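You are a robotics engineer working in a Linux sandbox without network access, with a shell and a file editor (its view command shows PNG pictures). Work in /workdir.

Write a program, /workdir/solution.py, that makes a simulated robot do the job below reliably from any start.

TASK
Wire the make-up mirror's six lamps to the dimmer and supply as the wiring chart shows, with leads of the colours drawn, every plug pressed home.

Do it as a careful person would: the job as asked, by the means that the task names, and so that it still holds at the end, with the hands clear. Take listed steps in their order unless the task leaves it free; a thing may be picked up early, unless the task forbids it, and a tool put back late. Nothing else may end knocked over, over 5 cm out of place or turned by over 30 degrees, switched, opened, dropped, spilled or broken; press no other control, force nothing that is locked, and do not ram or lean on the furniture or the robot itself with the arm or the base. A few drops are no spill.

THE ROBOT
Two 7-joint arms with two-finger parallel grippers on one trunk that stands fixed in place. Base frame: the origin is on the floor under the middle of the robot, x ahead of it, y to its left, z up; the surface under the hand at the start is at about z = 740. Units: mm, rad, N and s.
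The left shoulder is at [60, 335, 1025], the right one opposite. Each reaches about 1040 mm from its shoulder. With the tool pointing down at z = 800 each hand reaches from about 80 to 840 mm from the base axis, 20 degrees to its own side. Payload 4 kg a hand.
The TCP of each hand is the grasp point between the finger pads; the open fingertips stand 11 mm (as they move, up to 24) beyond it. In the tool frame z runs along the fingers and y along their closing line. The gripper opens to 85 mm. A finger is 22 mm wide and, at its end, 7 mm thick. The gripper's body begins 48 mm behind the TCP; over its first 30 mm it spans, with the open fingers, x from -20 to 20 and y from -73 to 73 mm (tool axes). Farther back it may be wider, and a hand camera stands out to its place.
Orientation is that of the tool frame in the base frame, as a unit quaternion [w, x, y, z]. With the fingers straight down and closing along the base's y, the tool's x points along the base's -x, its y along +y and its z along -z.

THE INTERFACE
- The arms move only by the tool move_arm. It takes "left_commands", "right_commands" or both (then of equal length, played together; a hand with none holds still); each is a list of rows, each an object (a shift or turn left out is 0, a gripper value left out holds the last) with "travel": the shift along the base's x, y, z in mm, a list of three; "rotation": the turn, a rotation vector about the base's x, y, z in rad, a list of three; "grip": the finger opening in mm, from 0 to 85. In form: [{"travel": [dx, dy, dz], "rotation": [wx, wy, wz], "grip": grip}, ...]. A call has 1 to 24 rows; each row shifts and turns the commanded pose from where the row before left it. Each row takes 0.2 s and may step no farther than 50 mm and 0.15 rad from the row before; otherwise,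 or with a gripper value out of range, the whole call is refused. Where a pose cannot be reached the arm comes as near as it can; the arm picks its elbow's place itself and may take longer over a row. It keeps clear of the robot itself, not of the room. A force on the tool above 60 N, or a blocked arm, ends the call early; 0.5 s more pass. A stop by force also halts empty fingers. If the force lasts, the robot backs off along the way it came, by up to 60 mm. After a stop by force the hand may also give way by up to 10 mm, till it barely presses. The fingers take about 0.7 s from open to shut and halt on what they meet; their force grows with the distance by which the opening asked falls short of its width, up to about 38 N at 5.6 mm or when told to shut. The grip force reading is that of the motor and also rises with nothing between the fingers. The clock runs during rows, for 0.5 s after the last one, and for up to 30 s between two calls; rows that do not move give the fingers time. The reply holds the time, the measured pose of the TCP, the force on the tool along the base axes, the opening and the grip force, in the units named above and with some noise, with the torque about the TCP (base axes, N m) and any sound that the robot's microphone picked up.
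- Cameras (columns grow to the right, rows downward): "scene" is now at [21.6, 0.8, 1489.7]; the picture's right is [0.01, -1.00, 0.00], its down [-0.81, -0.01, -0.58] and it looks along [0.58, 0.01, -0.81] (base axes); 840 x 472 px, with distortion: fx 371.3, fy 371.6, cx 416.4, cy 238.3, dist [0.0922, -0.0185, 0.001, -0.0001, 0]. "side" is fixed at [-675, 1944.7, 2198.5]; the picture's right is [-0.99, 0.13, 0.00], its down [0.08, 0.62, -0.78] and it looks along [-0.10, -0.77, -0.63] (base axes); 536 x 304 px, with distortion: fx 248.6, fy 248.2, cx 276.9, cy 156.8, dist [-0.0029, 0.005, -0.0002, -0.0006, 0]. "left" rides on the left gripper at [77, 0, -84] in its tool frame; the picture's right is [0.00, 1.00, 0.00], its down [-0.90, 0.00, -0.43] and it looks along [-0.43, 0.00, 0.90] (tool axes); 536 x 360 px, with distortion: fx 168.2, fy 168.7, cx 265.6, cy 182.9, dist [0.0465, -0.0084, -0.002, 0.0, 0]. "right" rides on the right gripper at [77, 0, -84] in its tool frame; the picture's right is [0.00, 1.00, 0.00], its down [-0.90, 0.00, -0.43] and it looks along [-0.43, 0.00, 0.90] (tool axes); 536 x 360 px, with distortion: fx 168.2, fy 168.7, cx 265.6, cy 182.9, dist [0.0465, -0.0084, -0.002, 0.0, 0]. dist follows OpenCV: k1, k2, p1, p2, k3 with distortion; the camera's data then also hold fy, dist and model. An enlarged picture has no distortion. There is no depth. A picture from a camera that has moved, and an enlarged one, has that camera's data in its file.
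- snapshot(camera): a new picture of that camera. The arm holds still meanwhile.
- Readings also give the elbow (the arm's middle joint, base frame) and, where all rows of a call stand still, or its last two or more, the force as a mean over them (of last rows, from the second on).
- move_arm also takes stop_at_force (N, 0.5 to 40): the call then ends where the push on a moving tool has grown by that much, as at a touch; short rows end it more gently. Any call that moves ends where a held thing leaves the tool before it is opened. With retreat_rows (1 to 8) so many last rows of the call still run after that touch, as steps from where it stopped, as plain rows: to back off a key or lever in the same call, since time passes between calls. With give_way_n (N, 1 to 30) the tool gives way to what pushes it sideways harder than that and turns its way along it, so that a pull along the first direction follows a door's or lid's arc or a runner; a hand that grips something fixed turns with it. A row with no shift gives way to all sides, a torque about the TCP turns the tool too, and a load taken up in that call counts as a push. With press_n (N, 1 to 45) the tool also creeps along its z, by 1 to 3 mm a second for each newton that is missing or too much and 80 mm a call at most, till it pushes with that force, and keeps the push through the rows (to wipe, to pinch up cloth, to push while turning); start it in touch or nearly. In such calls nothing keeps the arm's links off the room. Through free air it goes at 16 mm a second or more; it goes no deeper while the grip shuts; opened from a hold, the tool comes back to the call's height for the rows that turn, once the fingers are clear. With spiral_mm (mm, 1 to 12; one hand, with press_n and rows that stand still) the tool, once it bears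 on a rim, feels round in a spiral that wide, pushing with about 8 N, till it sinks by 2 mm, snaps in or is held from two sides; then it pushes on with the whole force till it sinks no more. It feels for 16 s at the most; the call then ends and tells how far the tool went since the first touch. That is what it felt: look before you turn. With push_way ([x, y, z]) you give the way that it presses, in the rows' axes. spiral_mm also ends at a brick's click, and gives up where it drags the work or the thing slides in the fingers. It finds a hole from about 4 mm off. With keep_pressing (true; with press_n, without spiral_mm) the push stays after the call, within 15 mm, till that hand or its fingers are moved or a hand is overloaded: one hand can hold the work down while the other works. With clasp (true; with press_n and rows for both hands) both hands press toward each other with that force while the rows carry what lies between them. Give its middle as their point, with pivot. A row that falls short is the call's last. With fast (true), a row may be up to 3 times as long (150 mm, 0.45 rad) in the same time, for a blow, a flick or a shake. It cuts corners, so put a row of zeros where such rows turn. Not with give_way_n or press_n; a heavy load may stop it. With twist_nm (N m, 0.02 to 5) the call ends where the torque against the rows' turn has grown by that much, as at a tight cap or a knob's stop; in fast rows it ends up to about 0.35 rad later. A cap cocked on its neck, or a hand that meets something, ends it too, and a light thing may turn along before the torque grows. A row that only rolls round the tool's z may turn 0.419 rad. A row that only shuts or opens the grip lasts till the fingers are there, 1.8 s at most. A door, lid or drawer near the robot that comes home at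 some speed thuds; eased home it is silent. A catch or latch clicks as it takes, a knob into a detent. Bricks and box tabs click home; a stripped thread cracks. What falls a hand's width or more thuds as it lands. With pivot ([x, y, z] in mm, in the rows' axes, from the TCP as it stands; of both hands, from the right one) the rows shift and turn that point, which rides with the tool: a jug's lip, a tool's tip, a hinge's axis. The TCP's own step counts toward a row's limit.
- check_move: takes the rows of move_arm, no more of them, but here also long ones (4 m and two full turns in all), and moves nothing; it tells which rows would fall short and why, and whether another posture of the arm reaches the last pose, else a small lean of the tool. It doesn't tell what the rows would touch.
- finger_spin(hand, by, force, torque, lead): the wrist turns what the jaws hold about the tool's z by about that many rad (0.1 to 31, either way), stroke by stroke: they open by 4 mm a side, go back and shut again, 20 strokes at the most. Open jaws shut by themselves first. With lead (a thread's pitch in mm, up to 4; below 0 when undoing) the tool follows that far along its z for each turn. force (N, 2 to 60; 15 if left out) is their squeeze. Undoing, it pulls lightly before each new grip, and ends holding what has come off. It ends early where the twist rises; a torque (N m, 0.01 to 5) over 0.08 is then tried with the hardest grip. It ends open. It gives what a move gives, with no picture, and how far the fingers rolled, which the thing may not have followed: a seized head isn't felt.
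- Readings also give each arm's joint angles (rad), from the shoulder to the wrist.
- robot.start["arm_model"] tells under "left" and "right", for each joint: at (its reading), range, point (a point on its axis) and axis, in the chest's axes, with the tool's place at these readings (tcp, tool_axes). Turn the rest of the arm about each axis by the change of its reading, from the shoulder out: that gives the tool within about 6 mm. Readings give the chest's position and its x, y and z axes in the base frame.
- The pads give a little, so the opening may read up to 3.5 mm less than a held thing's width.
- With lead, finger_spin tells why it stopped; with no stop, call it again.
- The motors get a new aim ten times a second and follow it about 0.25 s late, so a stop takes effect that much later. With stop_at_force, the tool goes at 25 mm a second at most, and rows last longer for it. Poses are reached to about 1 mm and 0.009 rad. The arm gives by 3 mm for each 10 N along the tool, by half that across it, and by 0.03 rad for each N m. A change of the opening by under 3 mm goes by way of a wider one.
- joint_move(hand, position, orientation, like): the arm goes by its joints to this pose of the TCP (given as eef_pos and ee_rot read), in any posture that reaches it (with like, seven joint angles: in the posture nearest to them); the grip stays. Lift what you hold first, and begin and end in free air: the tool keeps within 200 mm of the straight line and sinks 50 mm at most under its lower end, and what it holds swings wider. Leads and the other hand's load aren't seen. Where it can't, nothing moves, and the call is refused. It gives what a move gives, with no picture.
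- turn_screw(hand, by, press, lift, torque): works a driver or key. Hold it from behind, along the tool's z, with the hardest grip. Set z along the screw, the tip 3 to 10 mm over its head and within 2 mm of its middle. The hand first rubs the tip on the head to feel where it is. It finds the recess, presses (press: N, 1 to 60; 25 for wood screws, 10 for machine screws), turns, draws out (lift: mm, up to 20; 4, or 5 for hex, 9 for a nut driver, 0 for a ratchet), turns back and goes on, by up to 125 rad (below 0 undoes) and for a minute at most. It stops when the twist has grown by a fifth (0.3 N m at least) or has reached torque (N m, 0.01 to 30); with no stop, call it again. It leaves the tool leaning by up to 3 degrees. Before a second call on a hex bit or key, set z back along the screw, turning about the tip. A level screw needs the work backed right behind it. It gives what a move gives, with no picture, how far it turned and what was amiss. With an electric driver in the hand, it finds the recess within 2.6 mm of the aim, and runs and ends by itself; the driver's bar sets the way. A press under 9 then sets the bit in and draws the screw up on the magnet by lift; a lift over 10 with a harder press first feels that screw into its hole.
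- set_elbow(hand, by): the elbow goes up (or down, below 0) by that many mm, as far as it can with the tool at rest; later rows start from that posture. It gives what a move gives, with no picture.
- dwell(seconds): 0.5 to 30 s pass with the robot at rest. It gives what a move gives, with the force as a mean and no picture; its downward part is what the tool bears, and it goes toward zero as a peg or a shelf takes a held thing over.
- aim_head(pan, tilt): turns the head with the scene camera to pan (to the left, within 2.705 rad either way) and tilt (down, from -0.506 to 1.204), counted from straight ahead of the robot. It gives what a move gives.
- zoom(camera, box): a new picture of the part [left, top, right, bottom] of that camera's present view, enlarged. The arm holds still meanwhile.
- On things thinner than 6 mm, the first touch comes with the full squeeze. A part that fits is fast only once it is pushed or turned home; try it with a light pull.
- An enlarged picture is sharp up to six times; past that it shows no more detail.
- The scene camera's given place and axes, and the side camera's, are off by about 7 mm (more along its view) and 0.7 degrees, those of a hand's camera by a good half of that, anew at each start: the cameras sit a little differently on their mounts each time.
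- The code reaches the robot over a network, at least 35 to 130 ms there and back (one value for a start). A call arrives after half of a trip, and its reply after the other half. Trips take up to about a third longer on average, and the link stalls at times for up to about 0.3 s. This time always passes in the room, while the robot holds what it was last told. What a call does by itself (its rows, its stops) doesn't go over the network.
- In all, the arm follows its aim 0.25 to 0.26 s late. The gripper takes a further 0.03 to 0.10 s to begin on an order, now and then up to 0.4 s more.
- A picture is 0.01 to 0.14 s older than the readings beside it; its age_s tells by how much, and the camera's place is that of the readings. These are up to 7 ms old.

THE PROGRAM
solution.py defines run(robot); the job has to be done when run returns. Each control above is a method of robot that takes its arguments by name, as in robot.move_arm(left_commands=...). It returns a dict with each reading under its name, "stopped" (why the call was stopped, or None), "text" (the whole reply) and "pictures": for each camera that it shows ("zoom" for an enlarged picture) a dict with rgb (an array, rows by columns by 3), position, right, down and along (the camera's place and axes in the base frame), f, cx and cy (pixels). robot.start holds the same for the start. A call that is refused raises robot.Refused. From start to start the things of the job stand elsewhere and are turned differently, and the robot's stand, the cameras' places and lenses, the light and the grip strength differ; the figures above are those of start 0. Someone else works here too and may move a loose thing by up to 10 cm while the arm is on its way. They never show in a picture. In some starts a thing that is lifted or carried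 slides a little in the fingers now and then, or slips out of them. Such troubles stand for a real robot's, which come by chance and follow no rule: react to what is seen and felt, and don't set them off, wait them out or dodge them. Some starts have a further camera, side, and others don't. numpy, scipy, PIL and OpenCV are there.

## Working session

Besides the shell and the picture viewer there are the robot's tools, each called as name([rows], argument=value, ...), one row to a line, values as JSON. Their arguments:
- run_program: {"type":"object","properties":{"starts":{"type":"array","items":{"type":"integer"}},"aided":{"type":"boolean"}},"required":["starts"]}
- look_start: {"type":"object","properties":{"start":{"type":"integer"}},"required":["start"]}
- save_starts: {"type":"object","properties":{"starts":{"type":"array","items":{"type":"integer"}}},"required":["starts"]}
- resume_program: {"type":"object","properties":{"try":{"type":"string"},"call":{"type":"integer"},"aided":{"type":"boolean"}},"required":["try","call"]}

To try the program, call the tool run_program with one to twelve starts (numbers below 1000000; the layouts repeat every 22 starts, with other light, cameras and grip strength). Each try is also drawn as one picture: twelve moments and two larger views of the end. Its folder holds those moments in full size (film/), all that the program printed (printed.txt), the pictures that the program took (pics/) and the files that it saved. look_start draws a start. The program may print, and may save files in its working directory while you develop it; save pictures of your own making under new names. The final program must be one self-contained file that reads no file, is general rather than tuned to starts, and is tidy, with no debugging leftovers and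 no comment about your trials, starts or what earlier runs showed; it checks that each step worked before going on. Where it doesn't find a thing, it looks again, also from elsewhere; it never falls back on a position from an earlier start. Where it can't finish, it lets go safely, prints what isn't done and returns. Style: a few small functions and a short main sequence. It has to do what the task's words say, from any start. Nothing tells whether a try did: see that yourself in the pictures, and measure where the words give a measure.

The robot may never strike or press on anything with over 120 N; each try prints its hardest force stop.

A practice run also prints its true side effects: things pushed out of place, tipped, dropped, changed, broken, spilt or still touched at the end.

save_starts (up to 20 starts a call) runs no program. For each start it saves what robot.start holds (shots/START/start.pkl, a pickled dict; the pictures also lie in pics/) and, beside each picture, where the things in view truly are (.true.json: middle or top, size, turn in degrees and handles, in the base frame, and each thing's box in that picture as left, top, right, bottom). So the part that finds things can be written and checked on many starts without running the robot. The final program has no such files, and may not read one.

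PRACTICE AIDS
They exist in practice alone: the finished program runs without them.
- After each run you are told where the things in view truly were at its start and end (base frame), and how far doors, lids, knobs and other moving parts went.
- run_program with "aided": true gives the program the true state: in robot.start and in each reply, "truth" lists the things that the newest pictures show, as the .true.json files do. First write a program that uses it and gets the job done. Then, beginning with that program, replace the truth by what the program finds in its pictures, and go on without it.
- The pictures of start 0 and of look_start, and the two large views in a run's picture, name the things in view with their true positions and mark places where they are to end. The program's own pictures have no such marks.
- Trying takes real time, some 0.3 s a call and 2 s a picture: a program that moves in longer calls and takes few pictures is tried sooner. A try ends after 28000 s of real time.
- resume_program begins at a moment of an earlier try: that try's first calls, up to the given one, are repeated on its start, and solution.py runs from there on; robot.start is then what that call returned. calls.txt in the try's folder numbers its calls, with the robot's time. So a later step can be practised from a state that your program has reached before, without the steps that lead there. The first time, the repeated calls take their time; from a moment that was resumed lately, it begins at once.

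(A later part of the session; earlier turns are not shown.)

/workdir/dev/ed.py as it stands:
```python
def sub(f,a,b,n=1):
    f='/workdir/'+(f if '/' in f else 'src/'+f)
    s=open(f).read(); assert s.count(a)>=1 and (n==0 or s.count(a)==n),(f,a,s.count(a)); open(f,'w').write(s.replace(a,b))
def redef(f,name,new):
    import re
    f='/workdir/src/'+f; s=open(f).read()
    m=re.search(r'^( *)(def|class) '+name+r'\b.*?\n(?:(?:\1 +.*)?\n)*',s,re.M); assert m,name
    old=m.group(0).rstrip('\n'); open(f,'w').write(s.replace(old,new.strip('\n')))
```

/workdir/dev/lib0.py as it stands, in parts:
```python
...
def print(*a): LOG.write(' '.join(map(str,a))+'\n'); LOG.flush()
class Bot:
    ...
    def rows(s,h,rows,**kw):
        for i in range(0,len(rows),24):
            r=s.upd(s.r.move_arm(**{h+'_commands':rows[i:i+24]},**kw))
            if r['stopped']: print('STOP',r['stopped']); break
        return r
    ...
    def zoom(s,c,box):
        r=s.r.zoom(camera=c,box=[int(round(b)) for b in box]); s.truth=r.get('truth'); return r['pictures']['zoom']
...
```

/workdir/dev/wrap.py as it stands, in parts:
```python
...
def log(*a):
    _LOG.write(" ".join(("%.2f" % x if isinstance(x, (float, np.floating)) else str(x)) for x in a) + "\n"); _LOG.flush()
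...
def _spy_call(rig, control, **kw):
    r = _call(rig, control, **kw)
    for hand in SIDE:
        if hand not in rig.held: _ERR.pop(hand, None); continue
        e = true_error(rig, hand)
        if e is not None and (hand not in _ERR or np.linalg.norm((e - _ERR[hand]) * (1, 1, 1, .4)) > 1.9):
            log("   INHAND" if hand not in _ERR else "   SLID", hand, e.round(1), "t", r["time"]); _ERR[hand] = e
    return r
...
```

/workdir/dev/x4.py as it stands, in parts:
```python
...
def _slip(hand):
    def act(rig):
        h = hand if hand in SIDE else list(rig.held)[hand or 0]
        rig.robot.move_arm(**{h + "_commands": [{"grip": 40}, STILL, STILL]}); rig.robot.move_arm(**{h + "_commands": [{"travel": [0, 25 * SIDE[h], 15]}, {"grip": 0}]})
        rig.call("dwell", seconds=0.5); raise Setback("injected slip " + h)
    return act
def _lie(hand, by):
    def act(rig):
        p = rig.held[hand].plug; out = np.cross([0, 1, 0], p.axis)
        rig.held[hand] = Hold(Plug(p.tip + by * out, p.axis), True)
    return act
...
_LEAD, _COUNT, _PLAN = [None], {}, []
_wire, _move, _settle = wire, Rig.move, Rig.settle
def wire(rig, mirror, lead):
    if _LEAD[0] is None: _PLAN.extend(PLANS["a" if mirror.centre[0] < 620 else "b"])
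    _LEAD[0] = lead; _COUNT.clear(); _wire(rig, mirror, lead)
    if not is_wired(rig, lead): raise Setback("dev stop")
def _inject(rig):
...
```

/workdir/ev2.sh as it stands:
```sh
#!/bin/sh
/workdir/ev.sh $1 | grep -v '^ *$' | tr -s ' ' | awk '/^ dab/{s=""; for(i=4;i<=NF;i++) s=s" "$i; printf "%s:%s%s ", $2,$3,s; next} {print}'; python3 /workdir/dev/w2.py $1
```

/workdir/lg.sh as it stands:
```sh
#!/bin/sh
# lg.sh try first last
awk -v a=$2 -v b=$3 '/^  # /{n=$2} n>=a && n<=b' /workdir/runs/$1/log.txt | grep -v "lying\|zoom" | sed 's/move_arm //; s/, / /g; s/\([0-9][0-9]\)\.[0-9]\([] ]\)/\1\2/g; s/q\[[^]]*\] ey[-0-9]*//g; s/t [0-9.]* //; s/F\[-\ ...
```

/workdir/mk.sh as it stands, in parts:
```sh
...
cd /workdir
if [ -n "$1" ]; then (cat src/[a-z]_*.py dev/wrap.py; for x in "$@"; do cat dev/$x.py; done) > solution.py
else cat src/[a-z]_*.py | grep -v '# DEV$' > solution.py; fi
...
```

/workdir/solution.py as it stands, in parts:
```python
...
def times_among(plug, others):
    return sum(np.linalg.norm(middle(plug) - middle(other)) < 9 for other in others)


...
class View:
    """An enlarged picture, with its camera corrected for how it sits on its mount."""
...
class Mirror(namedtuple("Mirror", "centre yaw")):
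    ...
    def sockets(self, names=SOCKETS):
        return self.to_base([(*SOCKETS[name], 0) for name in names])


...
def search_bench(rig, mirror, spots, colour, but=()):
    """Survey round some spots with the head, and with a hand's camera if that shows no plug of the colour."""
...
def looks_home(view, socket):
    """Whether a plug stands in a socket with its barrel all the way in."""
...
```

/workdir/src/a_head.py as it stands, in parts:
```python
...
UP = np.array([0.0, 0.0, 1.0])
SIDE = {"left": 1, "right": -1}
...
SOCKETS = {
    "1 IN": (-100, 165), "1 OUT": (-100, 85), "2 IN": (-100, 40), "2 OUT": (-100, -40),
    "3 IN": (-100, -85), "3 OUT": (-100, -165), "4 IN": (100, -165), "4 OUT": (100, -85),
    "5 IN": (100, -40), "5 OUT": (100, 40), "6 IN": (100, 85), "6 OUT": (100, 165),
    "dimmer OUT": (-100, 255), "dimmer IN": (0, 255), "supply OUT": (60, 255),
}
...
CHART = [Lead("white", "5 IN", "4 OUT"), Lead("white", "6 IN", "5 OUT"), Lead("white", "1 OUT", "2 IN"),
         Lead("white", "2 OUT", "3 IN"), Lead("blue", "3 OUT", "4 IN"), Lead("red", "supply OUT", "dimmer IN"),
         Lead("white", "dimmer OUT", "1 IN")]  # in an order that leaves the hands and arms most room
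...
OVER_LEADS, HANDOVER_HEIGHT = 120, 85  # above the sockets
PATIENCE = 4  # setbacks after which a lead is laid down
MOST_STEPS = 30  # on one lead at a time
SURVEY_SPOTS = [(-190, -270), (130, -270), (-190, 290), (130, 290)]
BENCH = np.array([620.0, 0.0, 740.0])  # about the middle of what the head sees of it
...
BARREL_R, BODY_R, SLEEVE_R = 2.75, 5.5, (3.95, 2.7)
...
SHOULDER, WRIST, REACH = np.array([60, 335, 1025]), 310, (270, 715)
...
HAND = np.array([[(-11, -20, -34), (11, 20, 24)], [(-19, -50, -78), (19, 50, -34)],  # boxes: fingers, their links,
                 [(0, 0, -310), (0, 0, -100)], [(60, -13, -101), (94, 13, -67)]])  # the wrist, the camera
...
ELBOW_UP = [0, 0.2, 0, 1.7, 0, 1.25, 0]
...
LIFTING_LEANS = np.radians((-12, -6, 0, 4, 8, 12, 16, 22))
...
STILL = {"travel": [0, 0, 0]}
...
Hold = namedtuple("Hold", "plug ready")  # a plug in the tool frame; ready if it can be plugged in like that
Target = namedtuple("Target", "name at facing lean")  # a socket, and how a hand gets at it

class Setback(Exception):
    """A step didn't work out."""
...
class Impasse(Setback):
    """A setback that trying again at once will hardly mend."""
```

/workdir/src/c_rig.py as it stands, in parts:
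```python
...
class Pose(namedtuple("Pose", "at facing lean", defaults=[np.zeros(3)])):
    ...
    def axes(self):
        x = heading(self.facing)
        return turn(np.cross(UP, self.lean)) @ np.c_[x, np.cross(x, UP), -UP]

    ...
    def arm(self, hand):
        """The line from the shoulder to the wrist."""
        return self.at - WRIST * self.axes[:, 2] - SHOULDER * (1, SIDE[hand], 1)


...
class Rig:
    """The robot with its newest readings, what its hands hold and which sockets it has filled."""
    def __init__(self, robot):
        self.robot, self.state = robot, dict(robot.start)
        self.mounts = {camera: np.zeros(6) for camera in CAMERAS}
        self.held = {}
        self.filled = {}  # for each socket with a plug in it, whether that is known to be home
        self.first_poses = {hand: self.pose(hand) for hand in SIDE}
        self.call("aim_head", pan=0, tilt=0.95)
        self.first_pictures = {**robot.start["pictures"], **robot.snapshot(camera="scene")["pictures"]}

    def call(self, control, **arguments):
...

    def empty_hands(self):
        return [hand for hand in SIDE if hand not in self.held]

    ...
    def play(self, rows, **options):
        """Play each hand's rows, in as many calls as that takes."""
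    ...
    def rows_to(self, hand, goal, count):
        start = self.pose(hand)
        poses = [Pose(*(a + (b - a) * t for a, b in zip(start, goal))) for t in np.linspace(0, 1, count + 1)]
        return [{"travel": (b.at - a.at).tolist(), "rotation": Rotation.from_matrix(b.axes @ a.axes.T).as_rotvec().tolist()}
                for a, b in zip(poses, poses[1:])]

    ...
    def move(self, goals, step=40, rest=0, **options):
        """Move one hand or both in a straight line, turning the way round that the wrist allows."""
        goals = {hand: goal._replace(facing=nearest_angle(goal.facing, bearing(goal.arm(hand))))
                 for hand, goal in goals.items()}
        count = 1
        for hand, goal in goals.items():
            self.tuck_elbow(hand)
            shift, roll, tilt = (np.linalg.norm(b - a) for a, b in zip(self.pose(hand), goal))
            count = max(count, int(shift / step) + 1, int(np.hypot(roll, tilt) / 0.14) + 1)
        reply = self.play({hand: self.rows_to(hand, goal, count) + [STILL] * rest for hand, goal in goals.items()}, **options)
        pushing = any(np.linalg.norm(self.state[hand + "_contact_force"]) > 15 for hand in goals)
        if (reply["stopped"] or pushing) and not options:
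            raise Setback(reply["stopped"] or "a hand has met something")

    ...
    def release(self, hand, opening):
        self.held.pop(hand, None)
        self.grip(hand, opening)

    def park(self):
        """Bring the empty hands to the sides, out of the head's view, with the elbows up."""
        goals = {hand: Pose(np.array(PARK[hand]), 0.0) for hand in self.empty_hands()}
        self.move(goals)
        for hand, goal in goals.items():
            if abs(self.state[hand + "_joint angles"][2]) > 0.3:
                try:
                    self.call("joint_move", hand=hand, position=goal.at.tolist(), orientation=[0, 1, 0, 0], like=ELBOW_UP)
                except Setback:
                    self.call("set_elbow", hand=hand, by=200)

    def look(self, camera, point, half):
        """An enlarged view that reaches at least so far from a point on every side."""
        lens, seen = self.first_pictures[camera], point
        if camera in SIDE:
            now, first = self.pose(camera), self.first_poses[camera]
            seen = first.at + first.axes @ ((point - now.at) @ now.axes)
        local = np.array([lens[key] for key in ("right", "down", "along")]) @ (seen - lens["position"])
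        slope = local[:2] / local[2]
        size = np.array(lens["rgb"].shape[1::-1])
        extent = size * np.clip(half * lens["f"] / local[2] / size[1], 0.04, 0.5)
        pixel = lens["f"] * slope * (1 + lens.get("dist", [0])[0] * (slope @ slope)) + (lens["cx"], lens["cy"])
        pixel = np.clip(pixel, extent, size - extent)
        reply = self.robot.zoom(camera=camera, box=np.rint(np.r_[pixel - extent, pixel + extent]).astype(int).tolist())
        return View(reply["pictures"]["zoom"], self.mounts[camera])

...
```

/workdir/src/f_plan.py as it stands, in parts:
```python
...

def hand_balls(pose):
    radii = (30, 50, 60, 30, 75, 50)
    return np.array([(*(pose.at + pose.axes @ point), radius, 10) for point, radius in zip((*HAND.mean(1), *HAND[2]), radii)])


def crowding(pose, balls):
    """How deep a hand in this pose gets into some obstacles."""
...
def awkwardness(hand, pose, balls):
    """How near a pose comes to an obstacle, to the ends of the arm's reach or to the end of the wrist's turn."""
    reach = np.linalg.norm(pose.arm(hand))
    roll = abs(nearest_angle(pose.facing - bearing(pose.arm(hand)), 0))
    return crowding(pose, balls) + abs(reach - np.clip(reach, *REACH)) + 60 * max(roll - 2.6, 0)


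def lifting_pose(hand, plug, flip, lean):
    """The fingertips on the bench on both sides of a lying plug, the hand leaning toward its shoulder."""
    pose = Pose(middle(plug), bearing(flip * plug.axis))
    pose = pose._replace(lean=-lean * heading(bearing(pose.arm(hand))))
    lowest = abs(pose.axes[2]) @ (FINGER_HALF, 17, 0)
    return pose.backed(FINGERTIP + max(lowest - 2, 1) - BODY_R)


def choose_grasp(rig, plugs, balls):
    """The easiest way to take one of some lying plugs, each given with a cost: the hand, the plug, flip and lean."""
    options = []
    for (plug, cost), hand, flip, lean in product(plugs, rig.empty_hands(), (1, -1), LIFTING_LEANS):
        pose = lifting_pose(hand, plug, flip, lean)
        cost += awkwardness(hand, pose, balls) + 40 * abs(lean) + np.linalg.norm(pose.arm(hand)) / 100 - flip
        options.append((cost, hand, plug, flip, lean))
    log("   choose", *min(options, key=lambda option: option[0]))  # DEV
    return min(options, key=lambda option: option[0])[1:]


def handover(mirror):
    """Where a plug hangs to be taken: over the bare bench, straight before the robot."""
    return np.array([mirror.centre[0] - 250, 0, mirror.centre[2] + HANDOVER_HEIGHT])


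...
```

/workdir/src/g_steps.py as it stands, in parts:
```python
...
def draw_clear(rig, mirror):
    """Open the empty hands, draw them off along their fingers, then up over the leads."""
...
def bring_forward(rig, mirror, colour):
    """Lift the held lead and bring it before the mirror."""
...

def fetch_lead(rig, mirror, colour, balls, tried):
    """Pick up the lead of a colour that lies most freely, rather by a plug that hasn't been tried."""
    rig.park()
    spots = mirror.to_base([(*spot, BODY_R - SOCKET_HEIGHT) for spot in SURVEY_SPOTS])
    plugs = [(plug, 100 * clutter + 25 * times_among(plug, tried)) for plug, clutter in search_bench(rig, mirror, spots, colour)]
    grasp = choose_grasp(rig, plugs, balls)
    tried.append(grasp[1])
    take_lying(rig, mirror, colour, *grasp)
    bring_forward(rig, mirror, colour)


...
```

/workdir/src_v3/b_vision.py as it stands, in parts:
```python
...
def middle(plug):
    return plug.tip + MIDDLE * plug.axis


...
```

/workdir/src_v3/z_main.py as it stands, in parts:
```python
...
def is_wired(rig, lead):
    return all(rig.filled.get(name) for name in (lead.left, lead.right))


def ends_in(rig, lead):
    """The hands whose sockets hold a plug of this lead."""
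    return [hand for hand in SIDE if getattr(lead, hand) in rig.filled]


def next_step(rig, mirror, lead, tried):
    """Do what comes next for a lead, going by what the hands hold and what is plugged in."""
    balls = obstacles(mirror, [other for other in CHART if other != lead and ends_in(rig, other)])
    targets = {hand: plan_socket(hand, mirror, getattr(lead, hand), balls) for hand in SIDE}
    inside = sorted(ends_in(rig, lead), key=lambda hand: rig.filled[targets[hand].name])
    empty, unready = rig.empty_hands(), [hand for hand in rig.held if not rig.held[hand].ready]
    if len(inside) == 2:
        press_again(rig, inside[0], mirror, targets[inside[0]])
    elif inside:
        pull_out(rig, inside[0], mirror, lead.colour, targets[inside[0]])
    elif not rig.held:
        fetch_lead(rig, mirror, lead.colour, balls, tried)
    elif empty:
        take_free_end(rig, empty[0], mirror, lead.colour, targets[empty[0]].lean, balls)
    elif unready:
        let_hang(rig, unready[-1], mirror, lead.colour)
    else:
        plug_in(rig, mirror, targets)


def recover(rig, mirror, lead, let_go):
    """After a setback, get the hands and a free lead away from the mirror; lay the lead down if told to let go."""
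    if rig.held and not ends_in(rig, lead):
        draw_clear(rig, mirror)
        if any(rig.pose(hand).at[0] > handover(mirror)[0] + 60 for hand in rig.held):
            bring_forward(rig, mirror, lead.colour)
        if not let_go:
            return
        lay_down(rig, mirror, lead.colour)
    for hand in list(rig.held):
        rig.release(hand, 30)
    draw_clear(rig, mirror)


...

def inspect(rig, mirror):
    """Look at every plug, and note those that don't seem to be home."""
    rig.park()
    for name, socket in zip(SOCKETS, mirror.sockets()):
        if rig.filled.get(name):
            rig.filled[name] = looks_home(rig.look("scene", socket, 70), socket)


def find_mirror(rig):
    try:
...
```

```bash
cd /workdir/dev && python3 - <<'P'
from ed import *
import re
s=open('/workdir/src/z_main.py').read()
s=s[:s.index('def recover(')]+'''def persist(step, *arguments):
    """Take a step, and again after a setback; gives None if it fails three times."""
    for _ in range(3):
        try:
            return step(*arguments)
        except Setback as setback:
            print(f"Setback: {setback}")
    return None


def back_off(rig, mirror, lead):
    """After a setback, get the hands, and the lead unless it is plugged in at one end, away from the mirror."""
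    if ends_in(rig, lead):
        rig.release_all()
    draw_clear(rig, mirror)
    if any(rig.pose(hand).at[0] > handover(mirror)[0] + 60 for hand in rig.held):
        bring_forward(rig, mirror, lead.colour)


def wire(rig, mirror, lead):
    """Work on a lead till both its plugs are home. After too many setbacks, lay it down and let it go."""
    setbacks = 0
    log("LEAD", lead) if not is_wired(rig, lead) else 0  # DEV
    for _ in range(MOST_STEPS):
        if is_wired(rig, lead) or setbacks >= PATIENCE:
            break
        try:
            next_step(rig, mirror, lead)
        except Setback as setback:
            print(f"Setback from {lead.left} to {lead.right}: {setback}")
            log("SETBACK", setback)  # DEV
            setbacks += PATIENCE if isinstance(setback, Impasse) else 1
            persist(back_off, rig, mirror, lead)
    if rig.held:
        persist(lay_down, rig, mirror, lead.colour)
        persist(rig.release_all)
        persist(draw_clear, rig, mirror)


def unwired(rig):
    return [lead for lead in CHART if not is_wired(rig, lead)]


def run(robot):
    rig = Rig(robot)
    mirror = persist(measure_mirror, rig)
    for _ in range(ROUNDS):
        if mirror is None or not unwired(rig):
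            break
        for lead, _ in product(unwired(rig), range(ATTEMPTS)):
            wire(rig, mirror, lead)
        persist(inspect, rig, mirror)
    persist(rig.park)
    undone = [f"{lead.colour} lead from {lead.left} to {lead.right}" for lead in unwired(rig)]
    print("Not done: " + ", ".join(undone) if undone else "All seven leads are plugged in.")
'''
open('/workdir/src/z_main.py','w').write(s)
sub('z_main.py','def next_step(rig, mirror, lead, tried)','def next_step(rig, mirror, lead)')
sub('z_main.py','balls, tried)','balls)')
sub('g_steps.py','balls, tried)','balls)')
sub('g_steps.py','''    plugs = [(plug, 100 * clutter + 25 * times_among(plug, tried)) for plug, clutter in search_bench(rig, mirror, spots, colour)]
    grasp = choose_grasp(rig, plugs, balls)
    tried.append(grasp[1])''','''    plugs = [(plug, 100 * clutter + 25 * times_among(plug, rig.tried))
             for plug, clutter in search_bench(rig, mirror, spots, colour)]
    grasp = choose_grasp(rig, plugs, balls)
    rig.tried.append(grasp.plug)''')
open('/workdir/src/g_steps.py','a').write('''

def inspect(rig, mirror):
    """Look at every plug, and note those that don't seem to be home."""
    rig.park()
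    for name, socket in zip(SOCKETS, mirror.sockets()):
        if rig.filled.get(name):
            rig.filled[name] = looks_home(rig.look("scene", socket, 70), socket)
''')
sub('c_rig.py','''        self.held = {}
''','''        self.held = {}
        self.tried = []  # the lying plugs that a hand has gone for
''')
sub('c_rig.py','''    def park(self):''','''    def release_all(self):
        for hand in list(self.held):
            self.release(hand, 30)

    def park(self):''')
sub('c_rig.py','''        reply = self.robot.zoom(camera=camera, box=np.rint(np.r_[pixel - extent, pixel + extent]).astype(int).tolist())
        return View(reply["pictures"]["zoom"], self.mounts[camera])''','''        box = np.rint(np.r_[pixel - extent, pixel + extent]).astype(int).tolist()
        return View(self.call("zoom", camera=camera, box=box)["pictures"]["zoom"], self.mounts[camera])''')
sub('a_head.py','''PATIENCE = 4  # setbacks after which a lead is laid down
MOST_STEPS = 30  # on one lead at a time
''','''ROUNDS, ATTEMPTS = 3, 2  # over the chart, and at each lead in a round
PATIENCE, MOST_STEPS = 4, 20  # the setbacks or steps that end an attempt
''')
sub('a_head.py','''Target = namedtuple''','''Grasp = namedtuple("Grasp", "hand plug flip lean")  # of a lying plug; flip is 1 with the camera on the lead's side
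Target = namedtuple''')
redef('f_plan.py','choose_grasp','''
def choose_grasp(rig, plugs, balls):
    """The easiest way to take one of some lying plugs, each given with a cost."""
    options = []
    for (plug, cost), hand, flip, lean in product(plugs, rig.empty_hands(), (1, -1), LIFTING_LEANS):
        pose = lifting_pose(hand, plug, flip, lean)
        cost += awkwardness(hand, pose, balls) + 40 * abs(lean) + np.linalg.norm(pose.arm(hand)) / 100 - flip
        options.append((cost, Grasp(hand, plug, flip, lean)))
    log("   choose", *min(options, key=lambda option: option[0]))  # DEV
    return min(options, key=lambda option: option[0])[1]
''')
sub('dev/wrap.py','"t", r["time"]); _ERR','"t", r.get("time")); _ERR')
sub('dev/x4.py','''    _LEAD[0] = lead; _COUNT.clear(); _wire(rig, mirror, lead)
    if not is_wired(rig, lead): raise Setback("dev stop")''','''    again = _LEAD[0] == lead
    _LEAD[0] = lead; _COUNT.clear(); _wire(rig, mirror, lead)
    if again and not is_wired(rig, lead): raise Setback("dev stop")''')
P
cd .. && ./mk.sh && awk 'length>120{print FILENAME":"NR": "length": "$0}' solution.py; for c in $(grep -o '^[A-Z_, ]* =' solution.py | tr -d ',='); do n=$(grep -cw $c solution.py); [ $n -lt 2 ] && echo unused $c; done; for f in $(grep -o 'def [a-z_]*' solution.py | cut -c5-); do n=$(grep -cw $f solution.py); [ $n -lt 2 ] && echo unused $f; done; grep -n "log(\|keep(" solution.py
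```

```text
1026 solution.py
unused run
150:            self.cache[blur] = np.log(cv2.GaussianBlur(self.rgb.astype(np.float32), (0, 0), blur) + 20)
```

```bash
cd /workdir && python3 - <<'P'
for i,l in enumerate(open('solution.py'),1):
    if len(l)>121: print(i,len(l)-1,l.rstrip())
P
```

```text
194 131     half += [(s, r * np.cos(a), r * np.sin(a) * flip, abs(end_on) * np.cos(a), np.sin(a)) for s, r, angles in rims for a in angles]
195 128     half += [(BARREL_R * (1 - side_on * np.cos(a)), BARREL_R * np.sin(a), -BARREL_R * end_on * np.cos(a), np.sin(a), -np.cos(a))
306 123             reply = self.call("move_arm", **{f"{hand}_commands": rows[hand][first:first + 24] for hand in rows}, **options)
314 124         return [{"travel": (b.at - a.at).tolist(), "rotation": Rotation.from_matrix(b.axes @ a.axes.T).as_rotvec().tolist()}
319 127         if SIDE[hand] * self.state[hand + "_elbow"][1] > SHOULDER[1] + 45 and abs(self.state[hand + "_joint angles"][2]) > 0.7:
332 126         reply = self.play({hand: self.rows_to(hand, goal, count) + [STILL] * rest for hand, goal in goals.items()}, **options)
376 122                     self.call("joint_move", hand=hand, position=goal.at.tolist(), orientation=[0, 1, 0, 0], like=ELBOW_UP)
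547 123             along, aside = abs((plan - middle(plug)) @ np.array([plug.axis, np.cross(UP, plug.axis)]).T).transpose(2, 0, 1)
627 126     return np.array([(*(pose.at + pose.axes @ point), radius, 10) for point, radius in zip((*HAND.mean(1), *HAND[2]), radii)])
```

```bash
cd /workdir/dev && python3 - <<'P'
from ed import *
sub('b_vision.py','''abs(end_on) * np.cos(a), np.sin(a)) for s, r, angles in rims for a in angles]''','''abs(end_on) * np.cos(a), np.sin(a))
             for s, r, angles in rims for a in angles]''')
sub('b_vision.py','''-BARREL_R * end_on * np.cos(a), np.sin(a), -np.cos(a))
             for a in (0.3, 0.9)]''','''-BARREL_R * end_on * np.cos(a),
              np.sin(a), -np.cos(a)) for a in (0.3, 0.9)]''')
sub('c_rig.py','''            reply = self.call("move_arm", **{f"{hand}_commands": rows[hand][first:first + 24] for hand in rows}, **options)''','''            commands = {f"{hand}_commands": rows[hand][first:first + 24] for hand in rows}
            reply = self.call("move_arm", **commands, **options)''')
sub('c_rig.py','''.tolist(), "rotation": Rotation.from_matrix(b.axes @ a.axes.T).as_rotvec().tolist()}
''','''.tolist(),
                 "rotation": Rotation.from_matrix(b.axes @ a.axes.T).as_rotvec().tolist()}
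''')
sub('c_rig.py','''        if SIDE[hand] * self.state[hand + "_elbow"][1] > SHOULDER[1] + 45 and abs(self.state[hand + "_joint angles"][2]) > 0.7:''','''        if SIDE[hand] * self.state[hand + "_elbow"][1] > SHOULDER[1] + 45 and abs(self.joints(hand)[2]) > 0.7:''')
sub('c_rig.py','self.state[hand + "_joint angles"][','self.joints(hand)[',2)
sub('c_rig.py','''    def empty_hands(self):''','''    def joints(self, hand):
        return self.state[hand + "_joint angles"]

    def empty_hands(self):''')
sub('c_rig.py','''        reply = self.play({hand: self.rows_to(hand, goal, count) + [STILL] * rest for hand, goal in goals.items()}, **options)
''','''        rows = {hand: self.rows_to(hand, goal, count) + [STILL] * rest for hand, goal in goals.items()}
        stopped = self.play(rows, **options)["stopped"]
''')
sub('c_rig.py','''        if (reply["stopped"] or pushing) and not options:
            raise Setback(reply["stopped"] or "a hand has met something")''','''        if (stopped or pushing) and not options:
            raise Setback(stopped or "a hand has met something")''')
sub('c_rig.py','''orientation=[0, 1, 0, 0], like=ELBOW_UP)''','''orientation=[0, 1, 0, 0],
                              like=ELBOW_UP)''')
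sub('e_plugs.py','''            along, aside = abs((plan - middle(plug)) @ np.array([plug.axis, np.cross(UP, plug.axis)]).T).transpose(2, 0, 1)''','''            along, aside = (abs((plan - middle(plug)) @ way) for way in (plug.axis, np.cross(UP, plug.axis)))''')
redef('f_plan.py','hand_balls','''
def hand_balls(pose):
    """A hand as an obstacle to the other one."""
    points, radii = (*HAND.mean(1), *HAND[2]), (30, 50, 60, 30, 75, 50)
    return np.array([(*(pose.at + pose.axes @ point), radius, 10) for point, radius in zip(points, radii)])
''')
P
cd ..; cat > dev/p1.py <<'P'
def _stuck(rig): raise Impasse("injected impasse")
PLANS = {
 "a": [(0, "take_hanging", 2, _stuck), (1, "plug_in", 3, _stuck), (2, "plug_in", 3, _lie("left", 8)), (3, "dab", 3, _slip("right")),
       (4, "dab", 1, _stuck), (5, "plug_in", 3, _slip(0)), (6, "plug_in", 3, _lie("right", -8))],
}
PLANS["b"] = PLANS["a"]
P
./mk.sh x2 x4 p1
```

```text
1188 solution.py
```

run_program(starts=[3], aided=true)

```text
start 3: the program ran to its end; ended at 1782 s after 956 calls; force stops 0; side effects: none; picture: runs/039_start3/film.png
truly, at the start (base frame, mm): red link lead middle [826.0, 347.0, 743.0]; red barrel plug middle [808.0, 273.0, 745.0], turned -2.0 degrees; red barrel plug middle [852.0, 276.0, 745.0], turned -168.0 degrees; blue link lead middle [575.0, 488.0, 742.0]; blue barrel plug middle [549.0, 396.0, 745.0], turned -2.0 degrees; blue barrel plug middle [593.0, 394.0, 745.0], turned 177.0 degrees; white link lead middle [410.0, 427.0, 743.0]; white barrel plug middle [413.0, 356.0, 745.0], turned 16.0 degrees; white barrel plug middle [454.0, 371.0, 745.0], turned -154.0 degrees; white link lead middle [396.0, -217.0, 743.0]; white barrel plug middle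 [341.0, -171.0, 745.0], turned 37.0 degrees; white barrel plug middle [378.0, -148.0, 745.0], turned -153.0 degrees; white link lead middle [505.0, -294.0, 743.0]; white barrel plug middle [493.0, -224.0, 745.0], turned -4.0 degrees; white barrel plug middle [536.0, -230.0, 745.0], turned 167.0 degrees; white link lead middle [633.0, -291.0, 743.0]
truly, at the end (base frame, mm): red link lead middle [628.0, 259.0, 855.0]; red barrel plug middle [658.0, 275.0, 786.0], turned 166.0 degrees; red barrel plug middle [598.0, 274.0, 786.0], turned 130.0 degrees; blue link lead middle [598.0, -167.0, 832.0]; blue barrel plug middle [698.0, -145.0, 786.0], turned -121.0 degrees; blue barrel plug middle [498.0, -145.0, 786.0], turned 70.0 degrees; white link lead middle [717.0, -31.0, 838.0]; white barrel plug middle [698.0, -20.0, 786.0], turned 164.0 degrees; white barrel plug middle [698.0, -65.0, 786.0], turned -152.0 degrees; white link lead middle [720.0, 80.0, 845.0]; white barrel plug middle [698.0, 59.0, 786.0], turned -178.0 degrees; white barrel plug middle [698.0, 105.0, 786.0], turned 133.0 degrees; white link lead middle [512.0, 74.0, 849.0]; white barrel plug middle [498.0, 60.0, 786.0], turned -167.0 degrees; white barrel plug middle [498.0, 106.0, 786.0], turned 146.0 degrees; white link lead middle [519.0, 234.0, 821.0]
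Setback from 5 IN to 4 OUT: injected impasse
Setback from 6 IN to 5 OUT: injected impasse
Setback from 2 OUT to 3 IN: injected slip right
Setback from 2 OUT to 3 IN: stopped in row 21 (right hand): the held thing left the tool; the commanded pose is now the measured one
Setback from 2 OUT to 3 IN: a hand has met something
Setback from 2 OUT to 3 IN: a hand has met something
Setback: stopped in row 7 (right hand): the arm was blocked (upper arm on something outside); the commanded pose is now the measured one
Setback from 3 OUT to 4 IN: injected impasse
Setback from 3 OUT to 4 IN: the plug isn't where it lay
Setback from supply OUT to dimmer IN: injected slip right
Setback from dimmer OUT to 1 IN: the plug didn't go into 1 IN
All seven leads are plugged in.
```

```bash
cd /workdir && ./ev2.sh 039 | cut -c1-220 | head -90
```

```text
== 039_start3
 L 5 IN;
 INJECT 0 take_hanging 2 call 47
 SETBACK injected impasse L 5 IN;
0:0.50 0:0.01 L 6 IN;  INHAND right [ 0.4 0. -1.6 -7. ] t 236.10
 hanging [-0.2 -0.13 -0.23] [-0.19 -0.19 0.96] 0.63 0.50 gap 0
 INJECT 1 plug_in 3 call 153
 SETBACK injected impasse
 SLID right [-0.3 -0.4 1.9 -3.2] t 291.90 L 6 IN;
 INHAND left [-1. 0.5 -2.6 -9.5] t 326.30
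 SLID right [-0.7 0. 1.5 2.9] t 369.20
0:-0.82 0:-0.84 L 1 OUT;  INJECT 2 plug_in 3 call 256
 SLID left [ 6.2 -0.6 -4.4 0.9] t 474.10
0:-0.56 0:-1.04 L 2 OUT; 0:0.16  INJECT 3 dab 3 call 318
 SETBACK injected slip right
 # 332 move_arm t 625.40 heard: pop
 hanging [-2.19 4.87 1.91] [-0.25 -0. 0.97] 0.56 0.50 gap 0
 MISS
 hanging [40.66 20.39 11.56] [0.04 0.07 1. ] 0.32 0.34 gap 0
 MISS
 MISS
 hanging [ 73.51 -48.47 10.45] [0.13 0.05 0.99] 0.32 0.36 gap 0
 MISS
 # 418 move_arm t 781.50 left the tool
 SETBACK stopped in row 21 (right hand): the held thing left the tool; the commanded pose is now the measured one
 hanging [72.38 59.43 8.55] [-0.03 -0.07 1. ] 0.36 0.34 gap 0
 MISS
 hanging [-51.96 24.1 57.05] [-0.22 0.12 0.97] 0.67 0.47 gap 0
 SETBACK a hand has met something
 hanging [-2.29 53.85 49.47] [-0.01 0.27 0.96] 0.76 0.44 gap 0
 # 436 move_arm t 811.20 short by 6.0 mm and 0.017 rad)
 # 437 move_arm t 812.00 short by 12.0 mm and 0.035 rad)
 # 438 move_arm t 812.90 short by 11.0 mm and 0.035 rad)
 # 441 move_arm t 814.50 short by 12.0 mm and 0.035 rad)
 # 442 move_arm t 815.40 short by 11.0 mm and 0.035 rad)
 # 443 move_arm t 816.20 short by 11.0 mm and 0.035 rad)
 MISS
 hanging [-49.41 26.34 47.59] [-0.26 0.15 0.95] 0.67 0.45 gap 0
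 SETBACK a hand has met something
 # 455 move_arm t 835.80 leant on something, up to 35 N
 # 456 set_elbow t 838.30leant on something, up to 6 N L 2 OUT;
0:0.96 0:0.34 L 3 OUT;  INJECT 4 dab 1 call 569
 SETBACK injected impasse L 3 OUT;
 SETBACK the plug isn't where it lay
 INHAND left [ 2.9 0.6 -2. -9.9] t 1113.50
 hanging [ 5.69 1.49 12.95] [ 0.18 -0.55 0.81] 0.80 0.46 gap 0
 hanging [ 0.26 -0.25 -0.44] [ 0.18 -0.55 0.81] 0.79 0.49 gap 0
0:0.94 0:-0.19 L supply OUT;  INJECT 5 plug_in 3 call 685
 SETBACK injected slip right
 hanging [ 54.3 -36.77 16.09] [ 0.03 -0.9 0.44] 0.19 0.47 gap 0
 MISS
 hanging [73.43 56.03 14.04] [ 0.13 -0.35 0.93] 0.37 0.36 gap 0
 MISS
0:0.26 0:-2.72 -3:-2.82 3:-0.62 L dimmer OUT;  hanging [73.02 56.05 12.1 ] [ 0.14 -0.32 0.94] 0.33 0.35 gap 0
 MISS
 # 778 move_arm t 1445.70short by 14.0 mm and 0.035 rad)
 # 779 move_arm t 1446.50short by 14.0 mm and 0.035 rad)
 # 780 move_arm t 1447.30short by 15.0 mm and 0.035 rad)
 INJECT 6 plug_in 3 call 800
0:0.31 0:-0.74  pressed [ 4.78 -2.49 -2.13] False
0:3.86 -3:2.56 3:2.56 0:3.56  pressed [-3.61 3.43 -6.99] False
 SETBACK the plug didn't go into 1 IN
 # 831 move_arm t 1564.80heard: pop
 hanging [ 56.78 -40.97 11.8 ] [-0.11 -0.43 0.89] 0.35 0.29 gap 0
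 MISS
 hanging [ 55.52 -43.86 14.33] [-0.03 -0.58 0.82] 0.24 0.32 gap 0
 MISS
 hanging [72.41 55.25 11.95] [ 0.17 -0.09 0.98] 0.27 0.33 gap 0
 MISS
 hanging [ 67.96 -49.24 -8.05] [0.32 0.03 0.95] 0.24 0.23 gap 0
 MISS
 hanging [ 76.18 -51. 10.24] [ 0. -0.23 0.97] 0.41 0.38 gap 0
 MISS
0:0.42 0:0.18  inhand sd [1. 0.3 1.2 3.3] mean [-0.1 -0. 0.1 -0.9] looks 72
039_start3 600 21 -: e212#30 w196 | 5 IN: e128#53 w214 | 6 IN: e213#183 w220 | 1 OUT: e207#231 w202 | 2 OUT: e63#455 w208 | 3 OUT: e148#609 w118 | supply OUT: e196#661 w208 | dimmer OUT: e192#866 w189
```

```bash
cd /workdir && ./lg.sh 039_start3 420 458 220; cat src/g_steps.py
```

```text
 # 420 R [349 -68 979] w70 
 # 421 L [349 59 1063] w10 R [389 -120 912] w70 
 # 422 R [368 -59 880] w70 
 hanging [72.38 59.43 8.55] [-0.03 -0.07 1. ] 0.36 0.34 gap 0
MISS
 # 425 R [368 -59 880] w70 
 # 426 L [298 27 1059] w10 R [390 -118 911] w70 
 # 427 R [368 -60 881] w70 
 hanging [-51.96 24 57.05] [-0.22 0.12 0.97] 0.67 0.47 gap 0
 # 430 R [304 19 935] F[7.1 -10 -9.3] w70 
SETBACK a hand has met something
 # 431 R [304 19 935] F[7.3 -11 -9.3] w70 
 # 432 L [352 55 1058] w10 R [384 -116 914] w70 
 # 433 R [370 -56 879] w70 
 hanging [-2.29 53.85 49.47] [-0.01 0.27 0.96] 0.76 0.44 gap 0
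 # 436 R [352 32 922] F[1.4 -2.2 -0.8] w70 ['right hand out of reach approached as far as the arm can: row 8 (row 8: the arm would meet the other arm; short by 6.0 mm and 0.017 rad)']
 # 437 R [352 32 922] F[0.3 -2.6 -1.0] w70 ['right hand out of reach approached as far as the arm can: row 1 (row 1: the arm would meet the other arm; short by 12 mm and 0.035 rad)']
 # 438 R [352 32 922] w70 ['right hand out of reach approached as far as the arm can: row 1 (row 1: the arm would meet the other arm; short by 11 mm and 0.035 rad)']
 hanging [ 3.72 1.59 -5.01] [0.01 0.29 0.96] 0.78 0.61 gap 0
 # 441 R [352 32 922] F[0.4 -3.1 -0.5] w70 ['right hand out of reach approached as far as the arm can: row 1 (row 1: the arm would meet the other arm; short by 12 mm and 0.035 rad)']
 # 442 R [352 32 922] w70 ['right hand out of reach approached as far as the arm can: row 1 (row 1: the arm would meet the other arm; short by 11 mm and 0.035 rad)']
 # 443 R [352 32 922] F[1.1 -2.7 -1.1] w70 ['right hand out of reach approached as far as the arm can: row 1 (row 1: the arm would meet the other arm; short by 11 mm and 0.035 rad)']
 hanging [ 0.24 0.09 -1.73] [0.02 0.26 0.96] 0.76 0.61 gap 0
 # 446 R [352 32 922] F[0.0 -2.0 -0.1] w0.0 
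 # 447 R [352 33 923] F[0.4 -2.9 -1.3] w70 
MISS
 # 448 R [352 33 922] F[1.2 -2.8 -1.5] w70 
 # 449 L [298 29 1061] w10 R [388 -120 908] w70 
 # 450 R [367 -58 881] w70 
 hanging [-49.41 26.34 47.59] [-0.26 0.15 0.95] 0.67 0.45 gap 0
 # 453 R [306 21 929] F[6.4 -11 -6.9] w70 
 # 454 R [303 22 928] F[13 -18 -8.2] w70 
SETBACK a hand has met something
 # 455 R [358 -150 978] w70 ['the right upper arm leant on something up to 35 N' 'stops so far: 1' 'stopped in row 7 (right hand): the arm was blocked (upper arm on something outside); the commanded pose is now the measu
 # 456 set_elbow R [358 -151 978] w70 ['right hand out of reach approached as far as the arm can: row 1' 'the right upper arm leant on something up to 6 N' 'stops so far: 1']
 # 457 R [419 -338 1019] w70 ['stops so far: 1']
 # 458 joint_move R [420 -334 1020] w70 ['stops so far: 1']


# --------------------------------------------------------------- the steps

def draw_clear(rig, mirror):
    """Open the empty hands, draw them off along their fingers, then up over the leads."""
    for hand in rig.empty_hands():
        if rig.opening(hand) < 20:
            rig.grip(hand, 24)
    low = [hand for hand in rig.empty_hands() if rig.pose(hand).at[2] < mirror.centre[2] + OVER_LEADS]
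    rig.move({hand: rig.pose(hand).backed(45) for hand in low}, step=15)
    rig.move({hand: rig.pose(hand).raised(hand, mirror.centre[2] + OVER_LEADS + 50) for hand in low})


def lift(rig, mirror, colour):
    """Lift the held lead till it is clear of all else."""
    height = mirror.centre[2] + OVER_LEADS + 30 + LENGTH[colour] * (len(rig.held) == 1)
    rig.move({hand: rig.pose(hand).raised(hand, height) for hand in rig.held}, step=25)


def bring_forward(rig, mirror, colour):
    """Lift the held lead and bring it before the mirror."""
    lift(rig, mirror, colour)
    goals = {}
    for hand in rig.held:
        pose = rig.pose(hand)
        y = pose.at[1] if len(rig.held) == 1 else 75 * SIDE[hand]
        goals[hand] = pose._replace(at=np.array([handover(mirror)[0], y, pose.at[2]]))
    rig.move(goals, step=30)


def take_lying(rig, mirror, colour, hand, plug, flip, lean):
    """Look closely at a lying plug and take hold of it."""
    pose = lifting_pose(hand, plug, flip, lean)
    rig.grip(hand, 50)
    rig.move({hand: pose.backed(60).raised(hand, mirror.centre[2] + OVER_LEADS + 60)})
    rig.move({hand: pose.backed(60)}, rest=4)
    plug, its_colour = lying_plug(rig.look(hand, middle(plug), 50), middle(plug), 12)
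    if its_colour != colour:
        raise Miss("the plug isn't where it lay")
    pose = lifting_pose(hand, plug, np.sign(plug.axis @ pose.axes[:, 0]), lean)
    rig.grip(hand, 22)
    rig.settle(hand, pose.backed(14))
    rig.move({hand: pose}, step=4, rest=1, stop_at_force=12)
    rig.clasp(hand, plug, ready=False)


def fetch_lead(rig, mirror, colour, balls):
    """Pick up the lead of a colour that lies most freely, rather by a plug that hasn't been tried."""
    rig.park()
    spots = mirror.to_base([(*spot, BODY_R - SOCKET_HEIGHT) for spot in SURVEY_SPOTS])
    plugs = [(plug, 100 * clutter + 25 * times_among(plug, rig.tried))
             for plug, clutter in search_bench(rig, mirror, spots, colour)]
    grasp = choose_grasp(rig, plugs, balls)
    rig.tried.append(grasp.plug)
    take_lying(rig, mirror, colour, *grasp)
    bring_forward(rig, mirror, colour)


def take_hanging(rig, hand, mirror, offer, lean):
    """Take the plug that hangs from the other hand when that is in its offering pose."""
    def sight(expected, half, radius):
        return hanging_plug([rig.look(camera, middle(expected), half) for camera in ("scene", hand)], expected, radius)

    out = heading(OUTWARD[hand])
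    pose = holding_pose(plug_about(handover(mirror), UP), OUTWARD[hand], lean)
    rig.grip(hand, 70)
    rig.move({OTHER[hand]: offer, hand: pose.shifted(120 * out + 30 * UP)})
    rig.move({hand: pose.shifted(55 * out)}, rest=10)
    plug = sight(plug_about(handover(mirror), unit(UP + 0.15 * out)), 85, 65)
    for further in np.radians((0, 1, 3, 5)):  # leaning further makes room for a lead that bulges toward the hand
        spot = middle(plug)
        between = plug_about(spot, unit((plug.axis @ out) * out + plug.axis * UP))
        rig.settle(hand, holding_pose(between, OUTWARD[hand], lean + further))
        plug = sight(plug, 55, 25)
        if np.linalg.norm(middle(plug) - spot) < 2.5:
            rig.clasp(hand, plug, ready=True)
            return
    raise Miss("the hanging plug doesn't keep still")


def let_hang(rig, hand, mirror, colour, slack=8):
    """Let one hand's plug go. A lead keeps its bends, so one fresh from the bench is first drawn out straight."""
    other, out = OTHER[hand], np.array([0, SIDE[hand], 0])
    high, facing = offering_pose(rig, other, mirror, colour), offering_pose(rig, hand, mirror, colour).facing
    if abs(rig.plug_in_hand(hand).axis[2]) > 0.5:
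        rig.move({other: high, hand: upright_at(rig, hand, handover(mirror), facing)}, step=20, stop_at_force=3)
    else:
        high = high.shifted((50 - LENGTH[colour] / 2) * out)
        pose = Pose(np.zeros(3), facing, 0.5 * out)
        far, own = high.to_base(rig.plug_in_hand(other)), pose.to_base(rig.plug_in_hand(hand))
        taut = pose.shifted(far.tip + SLEEVE * far.axis - own.tip - (SLEEVE + LENGTH[colour]) * own.axis)
        rig.move({other: high.shifted(25 * out - 50 * UP), hand: taut.shifted(115 * UP - 17 * out)}, step=20)
        rig.move({other: high, hand: taut.shifted(23 * own.axis)}, step=20)
        rig.move({hand: taut.shifted(slack * own.axis)}, step=1.5, stop_at_force=3)
    if other in rig.held:
        rig.release(hand, 70)
        rig.move({hand: rig.pose(hand).shifted(40 * out + 20 * UP)})


def straighten(rig, hand, mirror, colour, balls):
    """Trail the other hand's lead on the bench, where its free plug lies flat; take that and pull the kinks out."""
    rig.park()
    end = trailing_end(mirror, OTHER[hand])
    strays = [plug for plug, _ in survey(rig.look("scene", end, 190), mirror, end, colour)]
    lay_down(rig, mirror, colour)
    plugs = [(plug, np.linalg.norm(middle(plug) - end)) for plug, _ in search_bench(rig, mirror, [end], colour, strays)]
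    holder = rig.pose(OTHER[hand])
    grasp = choose_grasp(rig, plugs, np.vstack([balls, hand_balls(holder)]))
    pose = lifting_pose(*grasp)
    if not rig.held or crowding(pose, hand_balls(holder)) or SIDE[hand] * (pose.at - holder.at)[1] < 45:
        raise Miss("the free plug can't be got at")
    take_lying(rig, mirror, colour, *grasp)
    lift(rig, mirror, colour)
    let_hang(rig, hand, mirror, colour, slack=-12)


def take_free_end(rig, hand, mirror, colour, lean, balls):
    """Take the held lead's other plug. If that hangs askew whichever way the lead is turned, straighten the lead."""
    for angle in (np.pi / 2, 0.5):
        with suppress(Miss):
            take_hanging(rig, hand, mirror, offering_pose(rig, OTHER[hand], mirror, colour, angle), lean)
            return
        log("MISS")  # DEV
    straighten(rig, hand, mirror, colour, balls)


def take_standing(rig, hand, target):
    """Take hold of the plug that stands in a socket."""
    plug = Plug(target.at - BARREL * UP, UP)
    pose = holding_pose(plug, target.facing, target.lean)
    rig.grip(hand, 22)
    rig.move({hand: pose.backed(45).raised(hand, target.at[2] + OVER_LEADS + 50)})
    rig.move({hand: pose.backed(45)})
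    rig.settle(hand, pose)
    del rig.filled[target.name]
    rig.clasp(hand, plug, ready=False)
    rig.filled[target.name] = False


def feel_for_hole(rig, hand, target, in_doubt):
    """Set the held plug down. If it may have slid in the fingers, dab it along that line till its tip dips in."""
    pose, depths = upright_at(rig, hand, target.at, target.facing), {}

    def dab(aside):
        above = pose.shifted(aside * heading(target.facing) + (5 - min(depths.values(), default=-2)) * UP)
        rig.settle(hand, above)
        rig.move({hand: above.shifted(-16 * UP)}, step=0.9, stop_at_force=3)
        depths[aside] = pose.at[2] - rig.pose(hand).at[2]
        log("   dab", aside, depths[aside])  # DEV

    dab(0)
    if -2 < depths[0] < DIP + 1.2 and not in_doubt:
        return
    for aside in (-3, 3, -6, 6, -9, 9, -12, 12):
        dab(aside)
        if aside > 0 and np.ptp(list(depths.values())) > DIP / 4:
            break
    deepest = max(depths, key=lambda aside: depths[aside] - abs(aside) / 30)
    if deepest != aside:
        dab(deepest)


def press_home(rig, hand, target):
    """Feel the held plug into its socket, press till it snaps, and let it go."""
    plug = rig.plug_in_hand(hand)
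    for force, in_doubt in ((18, False), (24, True)):
        feel_for_hole(rig, hand, target, in_doubt)
        reply = rig.play({hand: [STILL] * 4}, press_n=force, spiral_mm=5, push_way=[0, 0, -1])
        snapped, tip = "snap" in reply["text"], rig.pose(hand).to_base(plug).tip
        log("   pressed", tip - target.at, snapped)  # DEV
        if snapped or np.linalg.norm(tip + BARREL * UP - target.at) < 3.5:
            rig.filled[target.name] = snapped
            rig.release(hand, 24)
            return
        rig.move({hand: rig.pose(hand).shifted(20 * UP)}, step=10)
    rig.held[hand] = Hold(rig.plug_in_hand(hand), ready=False)
    raise Setback(f"the plug didn't go into {target.name}")


def plug_in(rig, mirror, targets):
    """Carry both plugs over their sockets and press them home."""
    def over_sockets(aside, rise):
        return {hand: upright_at(rig, hand, target.at + (0, aside * SIDE[hand], rise), target.facing)
                for hand, target in targets.items()}

    rig.move({hand: upright_at(rig, hand, handover(mirror) + (0, 50 * side, 50), side * np.pi / 2)
              for hand, side in SIDE.items()}, step=20)
    rig.move({hand: pose.raised(hand, pose.at[2]) for hand, pose in over_sockets(12, OVER_LEADS + 15).items()})
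    rig.move(over_sockets(6, 30), step=25)
    if sum(hold.ready for hold in rig.held.values()) < 2:
        raise Setback("a plug slid on the way")
    for hand in SIDE:
        press_home(rig, hand, targets[hand])
    draw_clear(rig, mirror)


def press_again(rig, hand, mirror, target):
    """Press a plug that is in its socket but may not be home."""
    rig.park()
    take_standing(rig, hand, target)
    rig.play({hand: [STILL] * 8}, press_n=22, push_way=[0, 0, -1])
    rig.filled[target.name] = hand in rig.held
    rig.release(hand, 24)
    draw_clear(rig, mirror)


def pull_out(rig, hand, mirror, colour, target):
    """Unplug a lead whose other end has to be taken anew. The arm pulls best leaning toward its shoulder."""
    rig.park()
    take_standing(rig, hand, target._replace(facing=bearing(Pose(target.at, 0.0).arm(hand)), lean=-0.55))
    goal = rig.pose(hand).shifted(20 * UP)
    rig.move({hand: goal}, step=2, rest=2, stop_at_force=30)
    if rig.pose(hand).at[2] < goal.at[2] - 6 or hand not in rig.held:
        rig.release(hand, 24)
        raise Setback(f"the plug doesn't come out of {target.name}")
    del rig.filled[target.name]
    bring_forward(rig, mirror, colour)


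def lay_down(rig, mirror, colour):
    """Lower the held lead onto the bare bench before the mirror. One hand alone draws it out on the way down."""
    rig.park()
    goals = {}
    for hand in rig.held:
        high, end = offering_pose(rig, hand, mirror, colour), trailing_end(mirror, hand)
        if len(rig.held) == 1:
            rig.move({hand: high._replace(at=end).raised(hand, high.at[2])}, rest=5)
        out, lean = np.array([0, SIDE[hand], 0]), max(0.4 - abs(rig.plug_in_hand(hand).axis[2]), 0.1)
        goals[hand] = Pose(end + (LENGTH[colour] / len(rig.held) + 50) * out + 42 * UP, high.facing, lean * out)
    rig.move(goals, step=18, rest=15)


def inspect(rig, mirror):
    """Look at every plug, and note those that don't seem to be home."""
    rig.park()
    for name, socket in zip(SOCKETS, mirror.sockets()):
        if rig.filled.get(name):
            rig.filled[name] = looks_home(rig.look("scene", socket, 70), socket)
```

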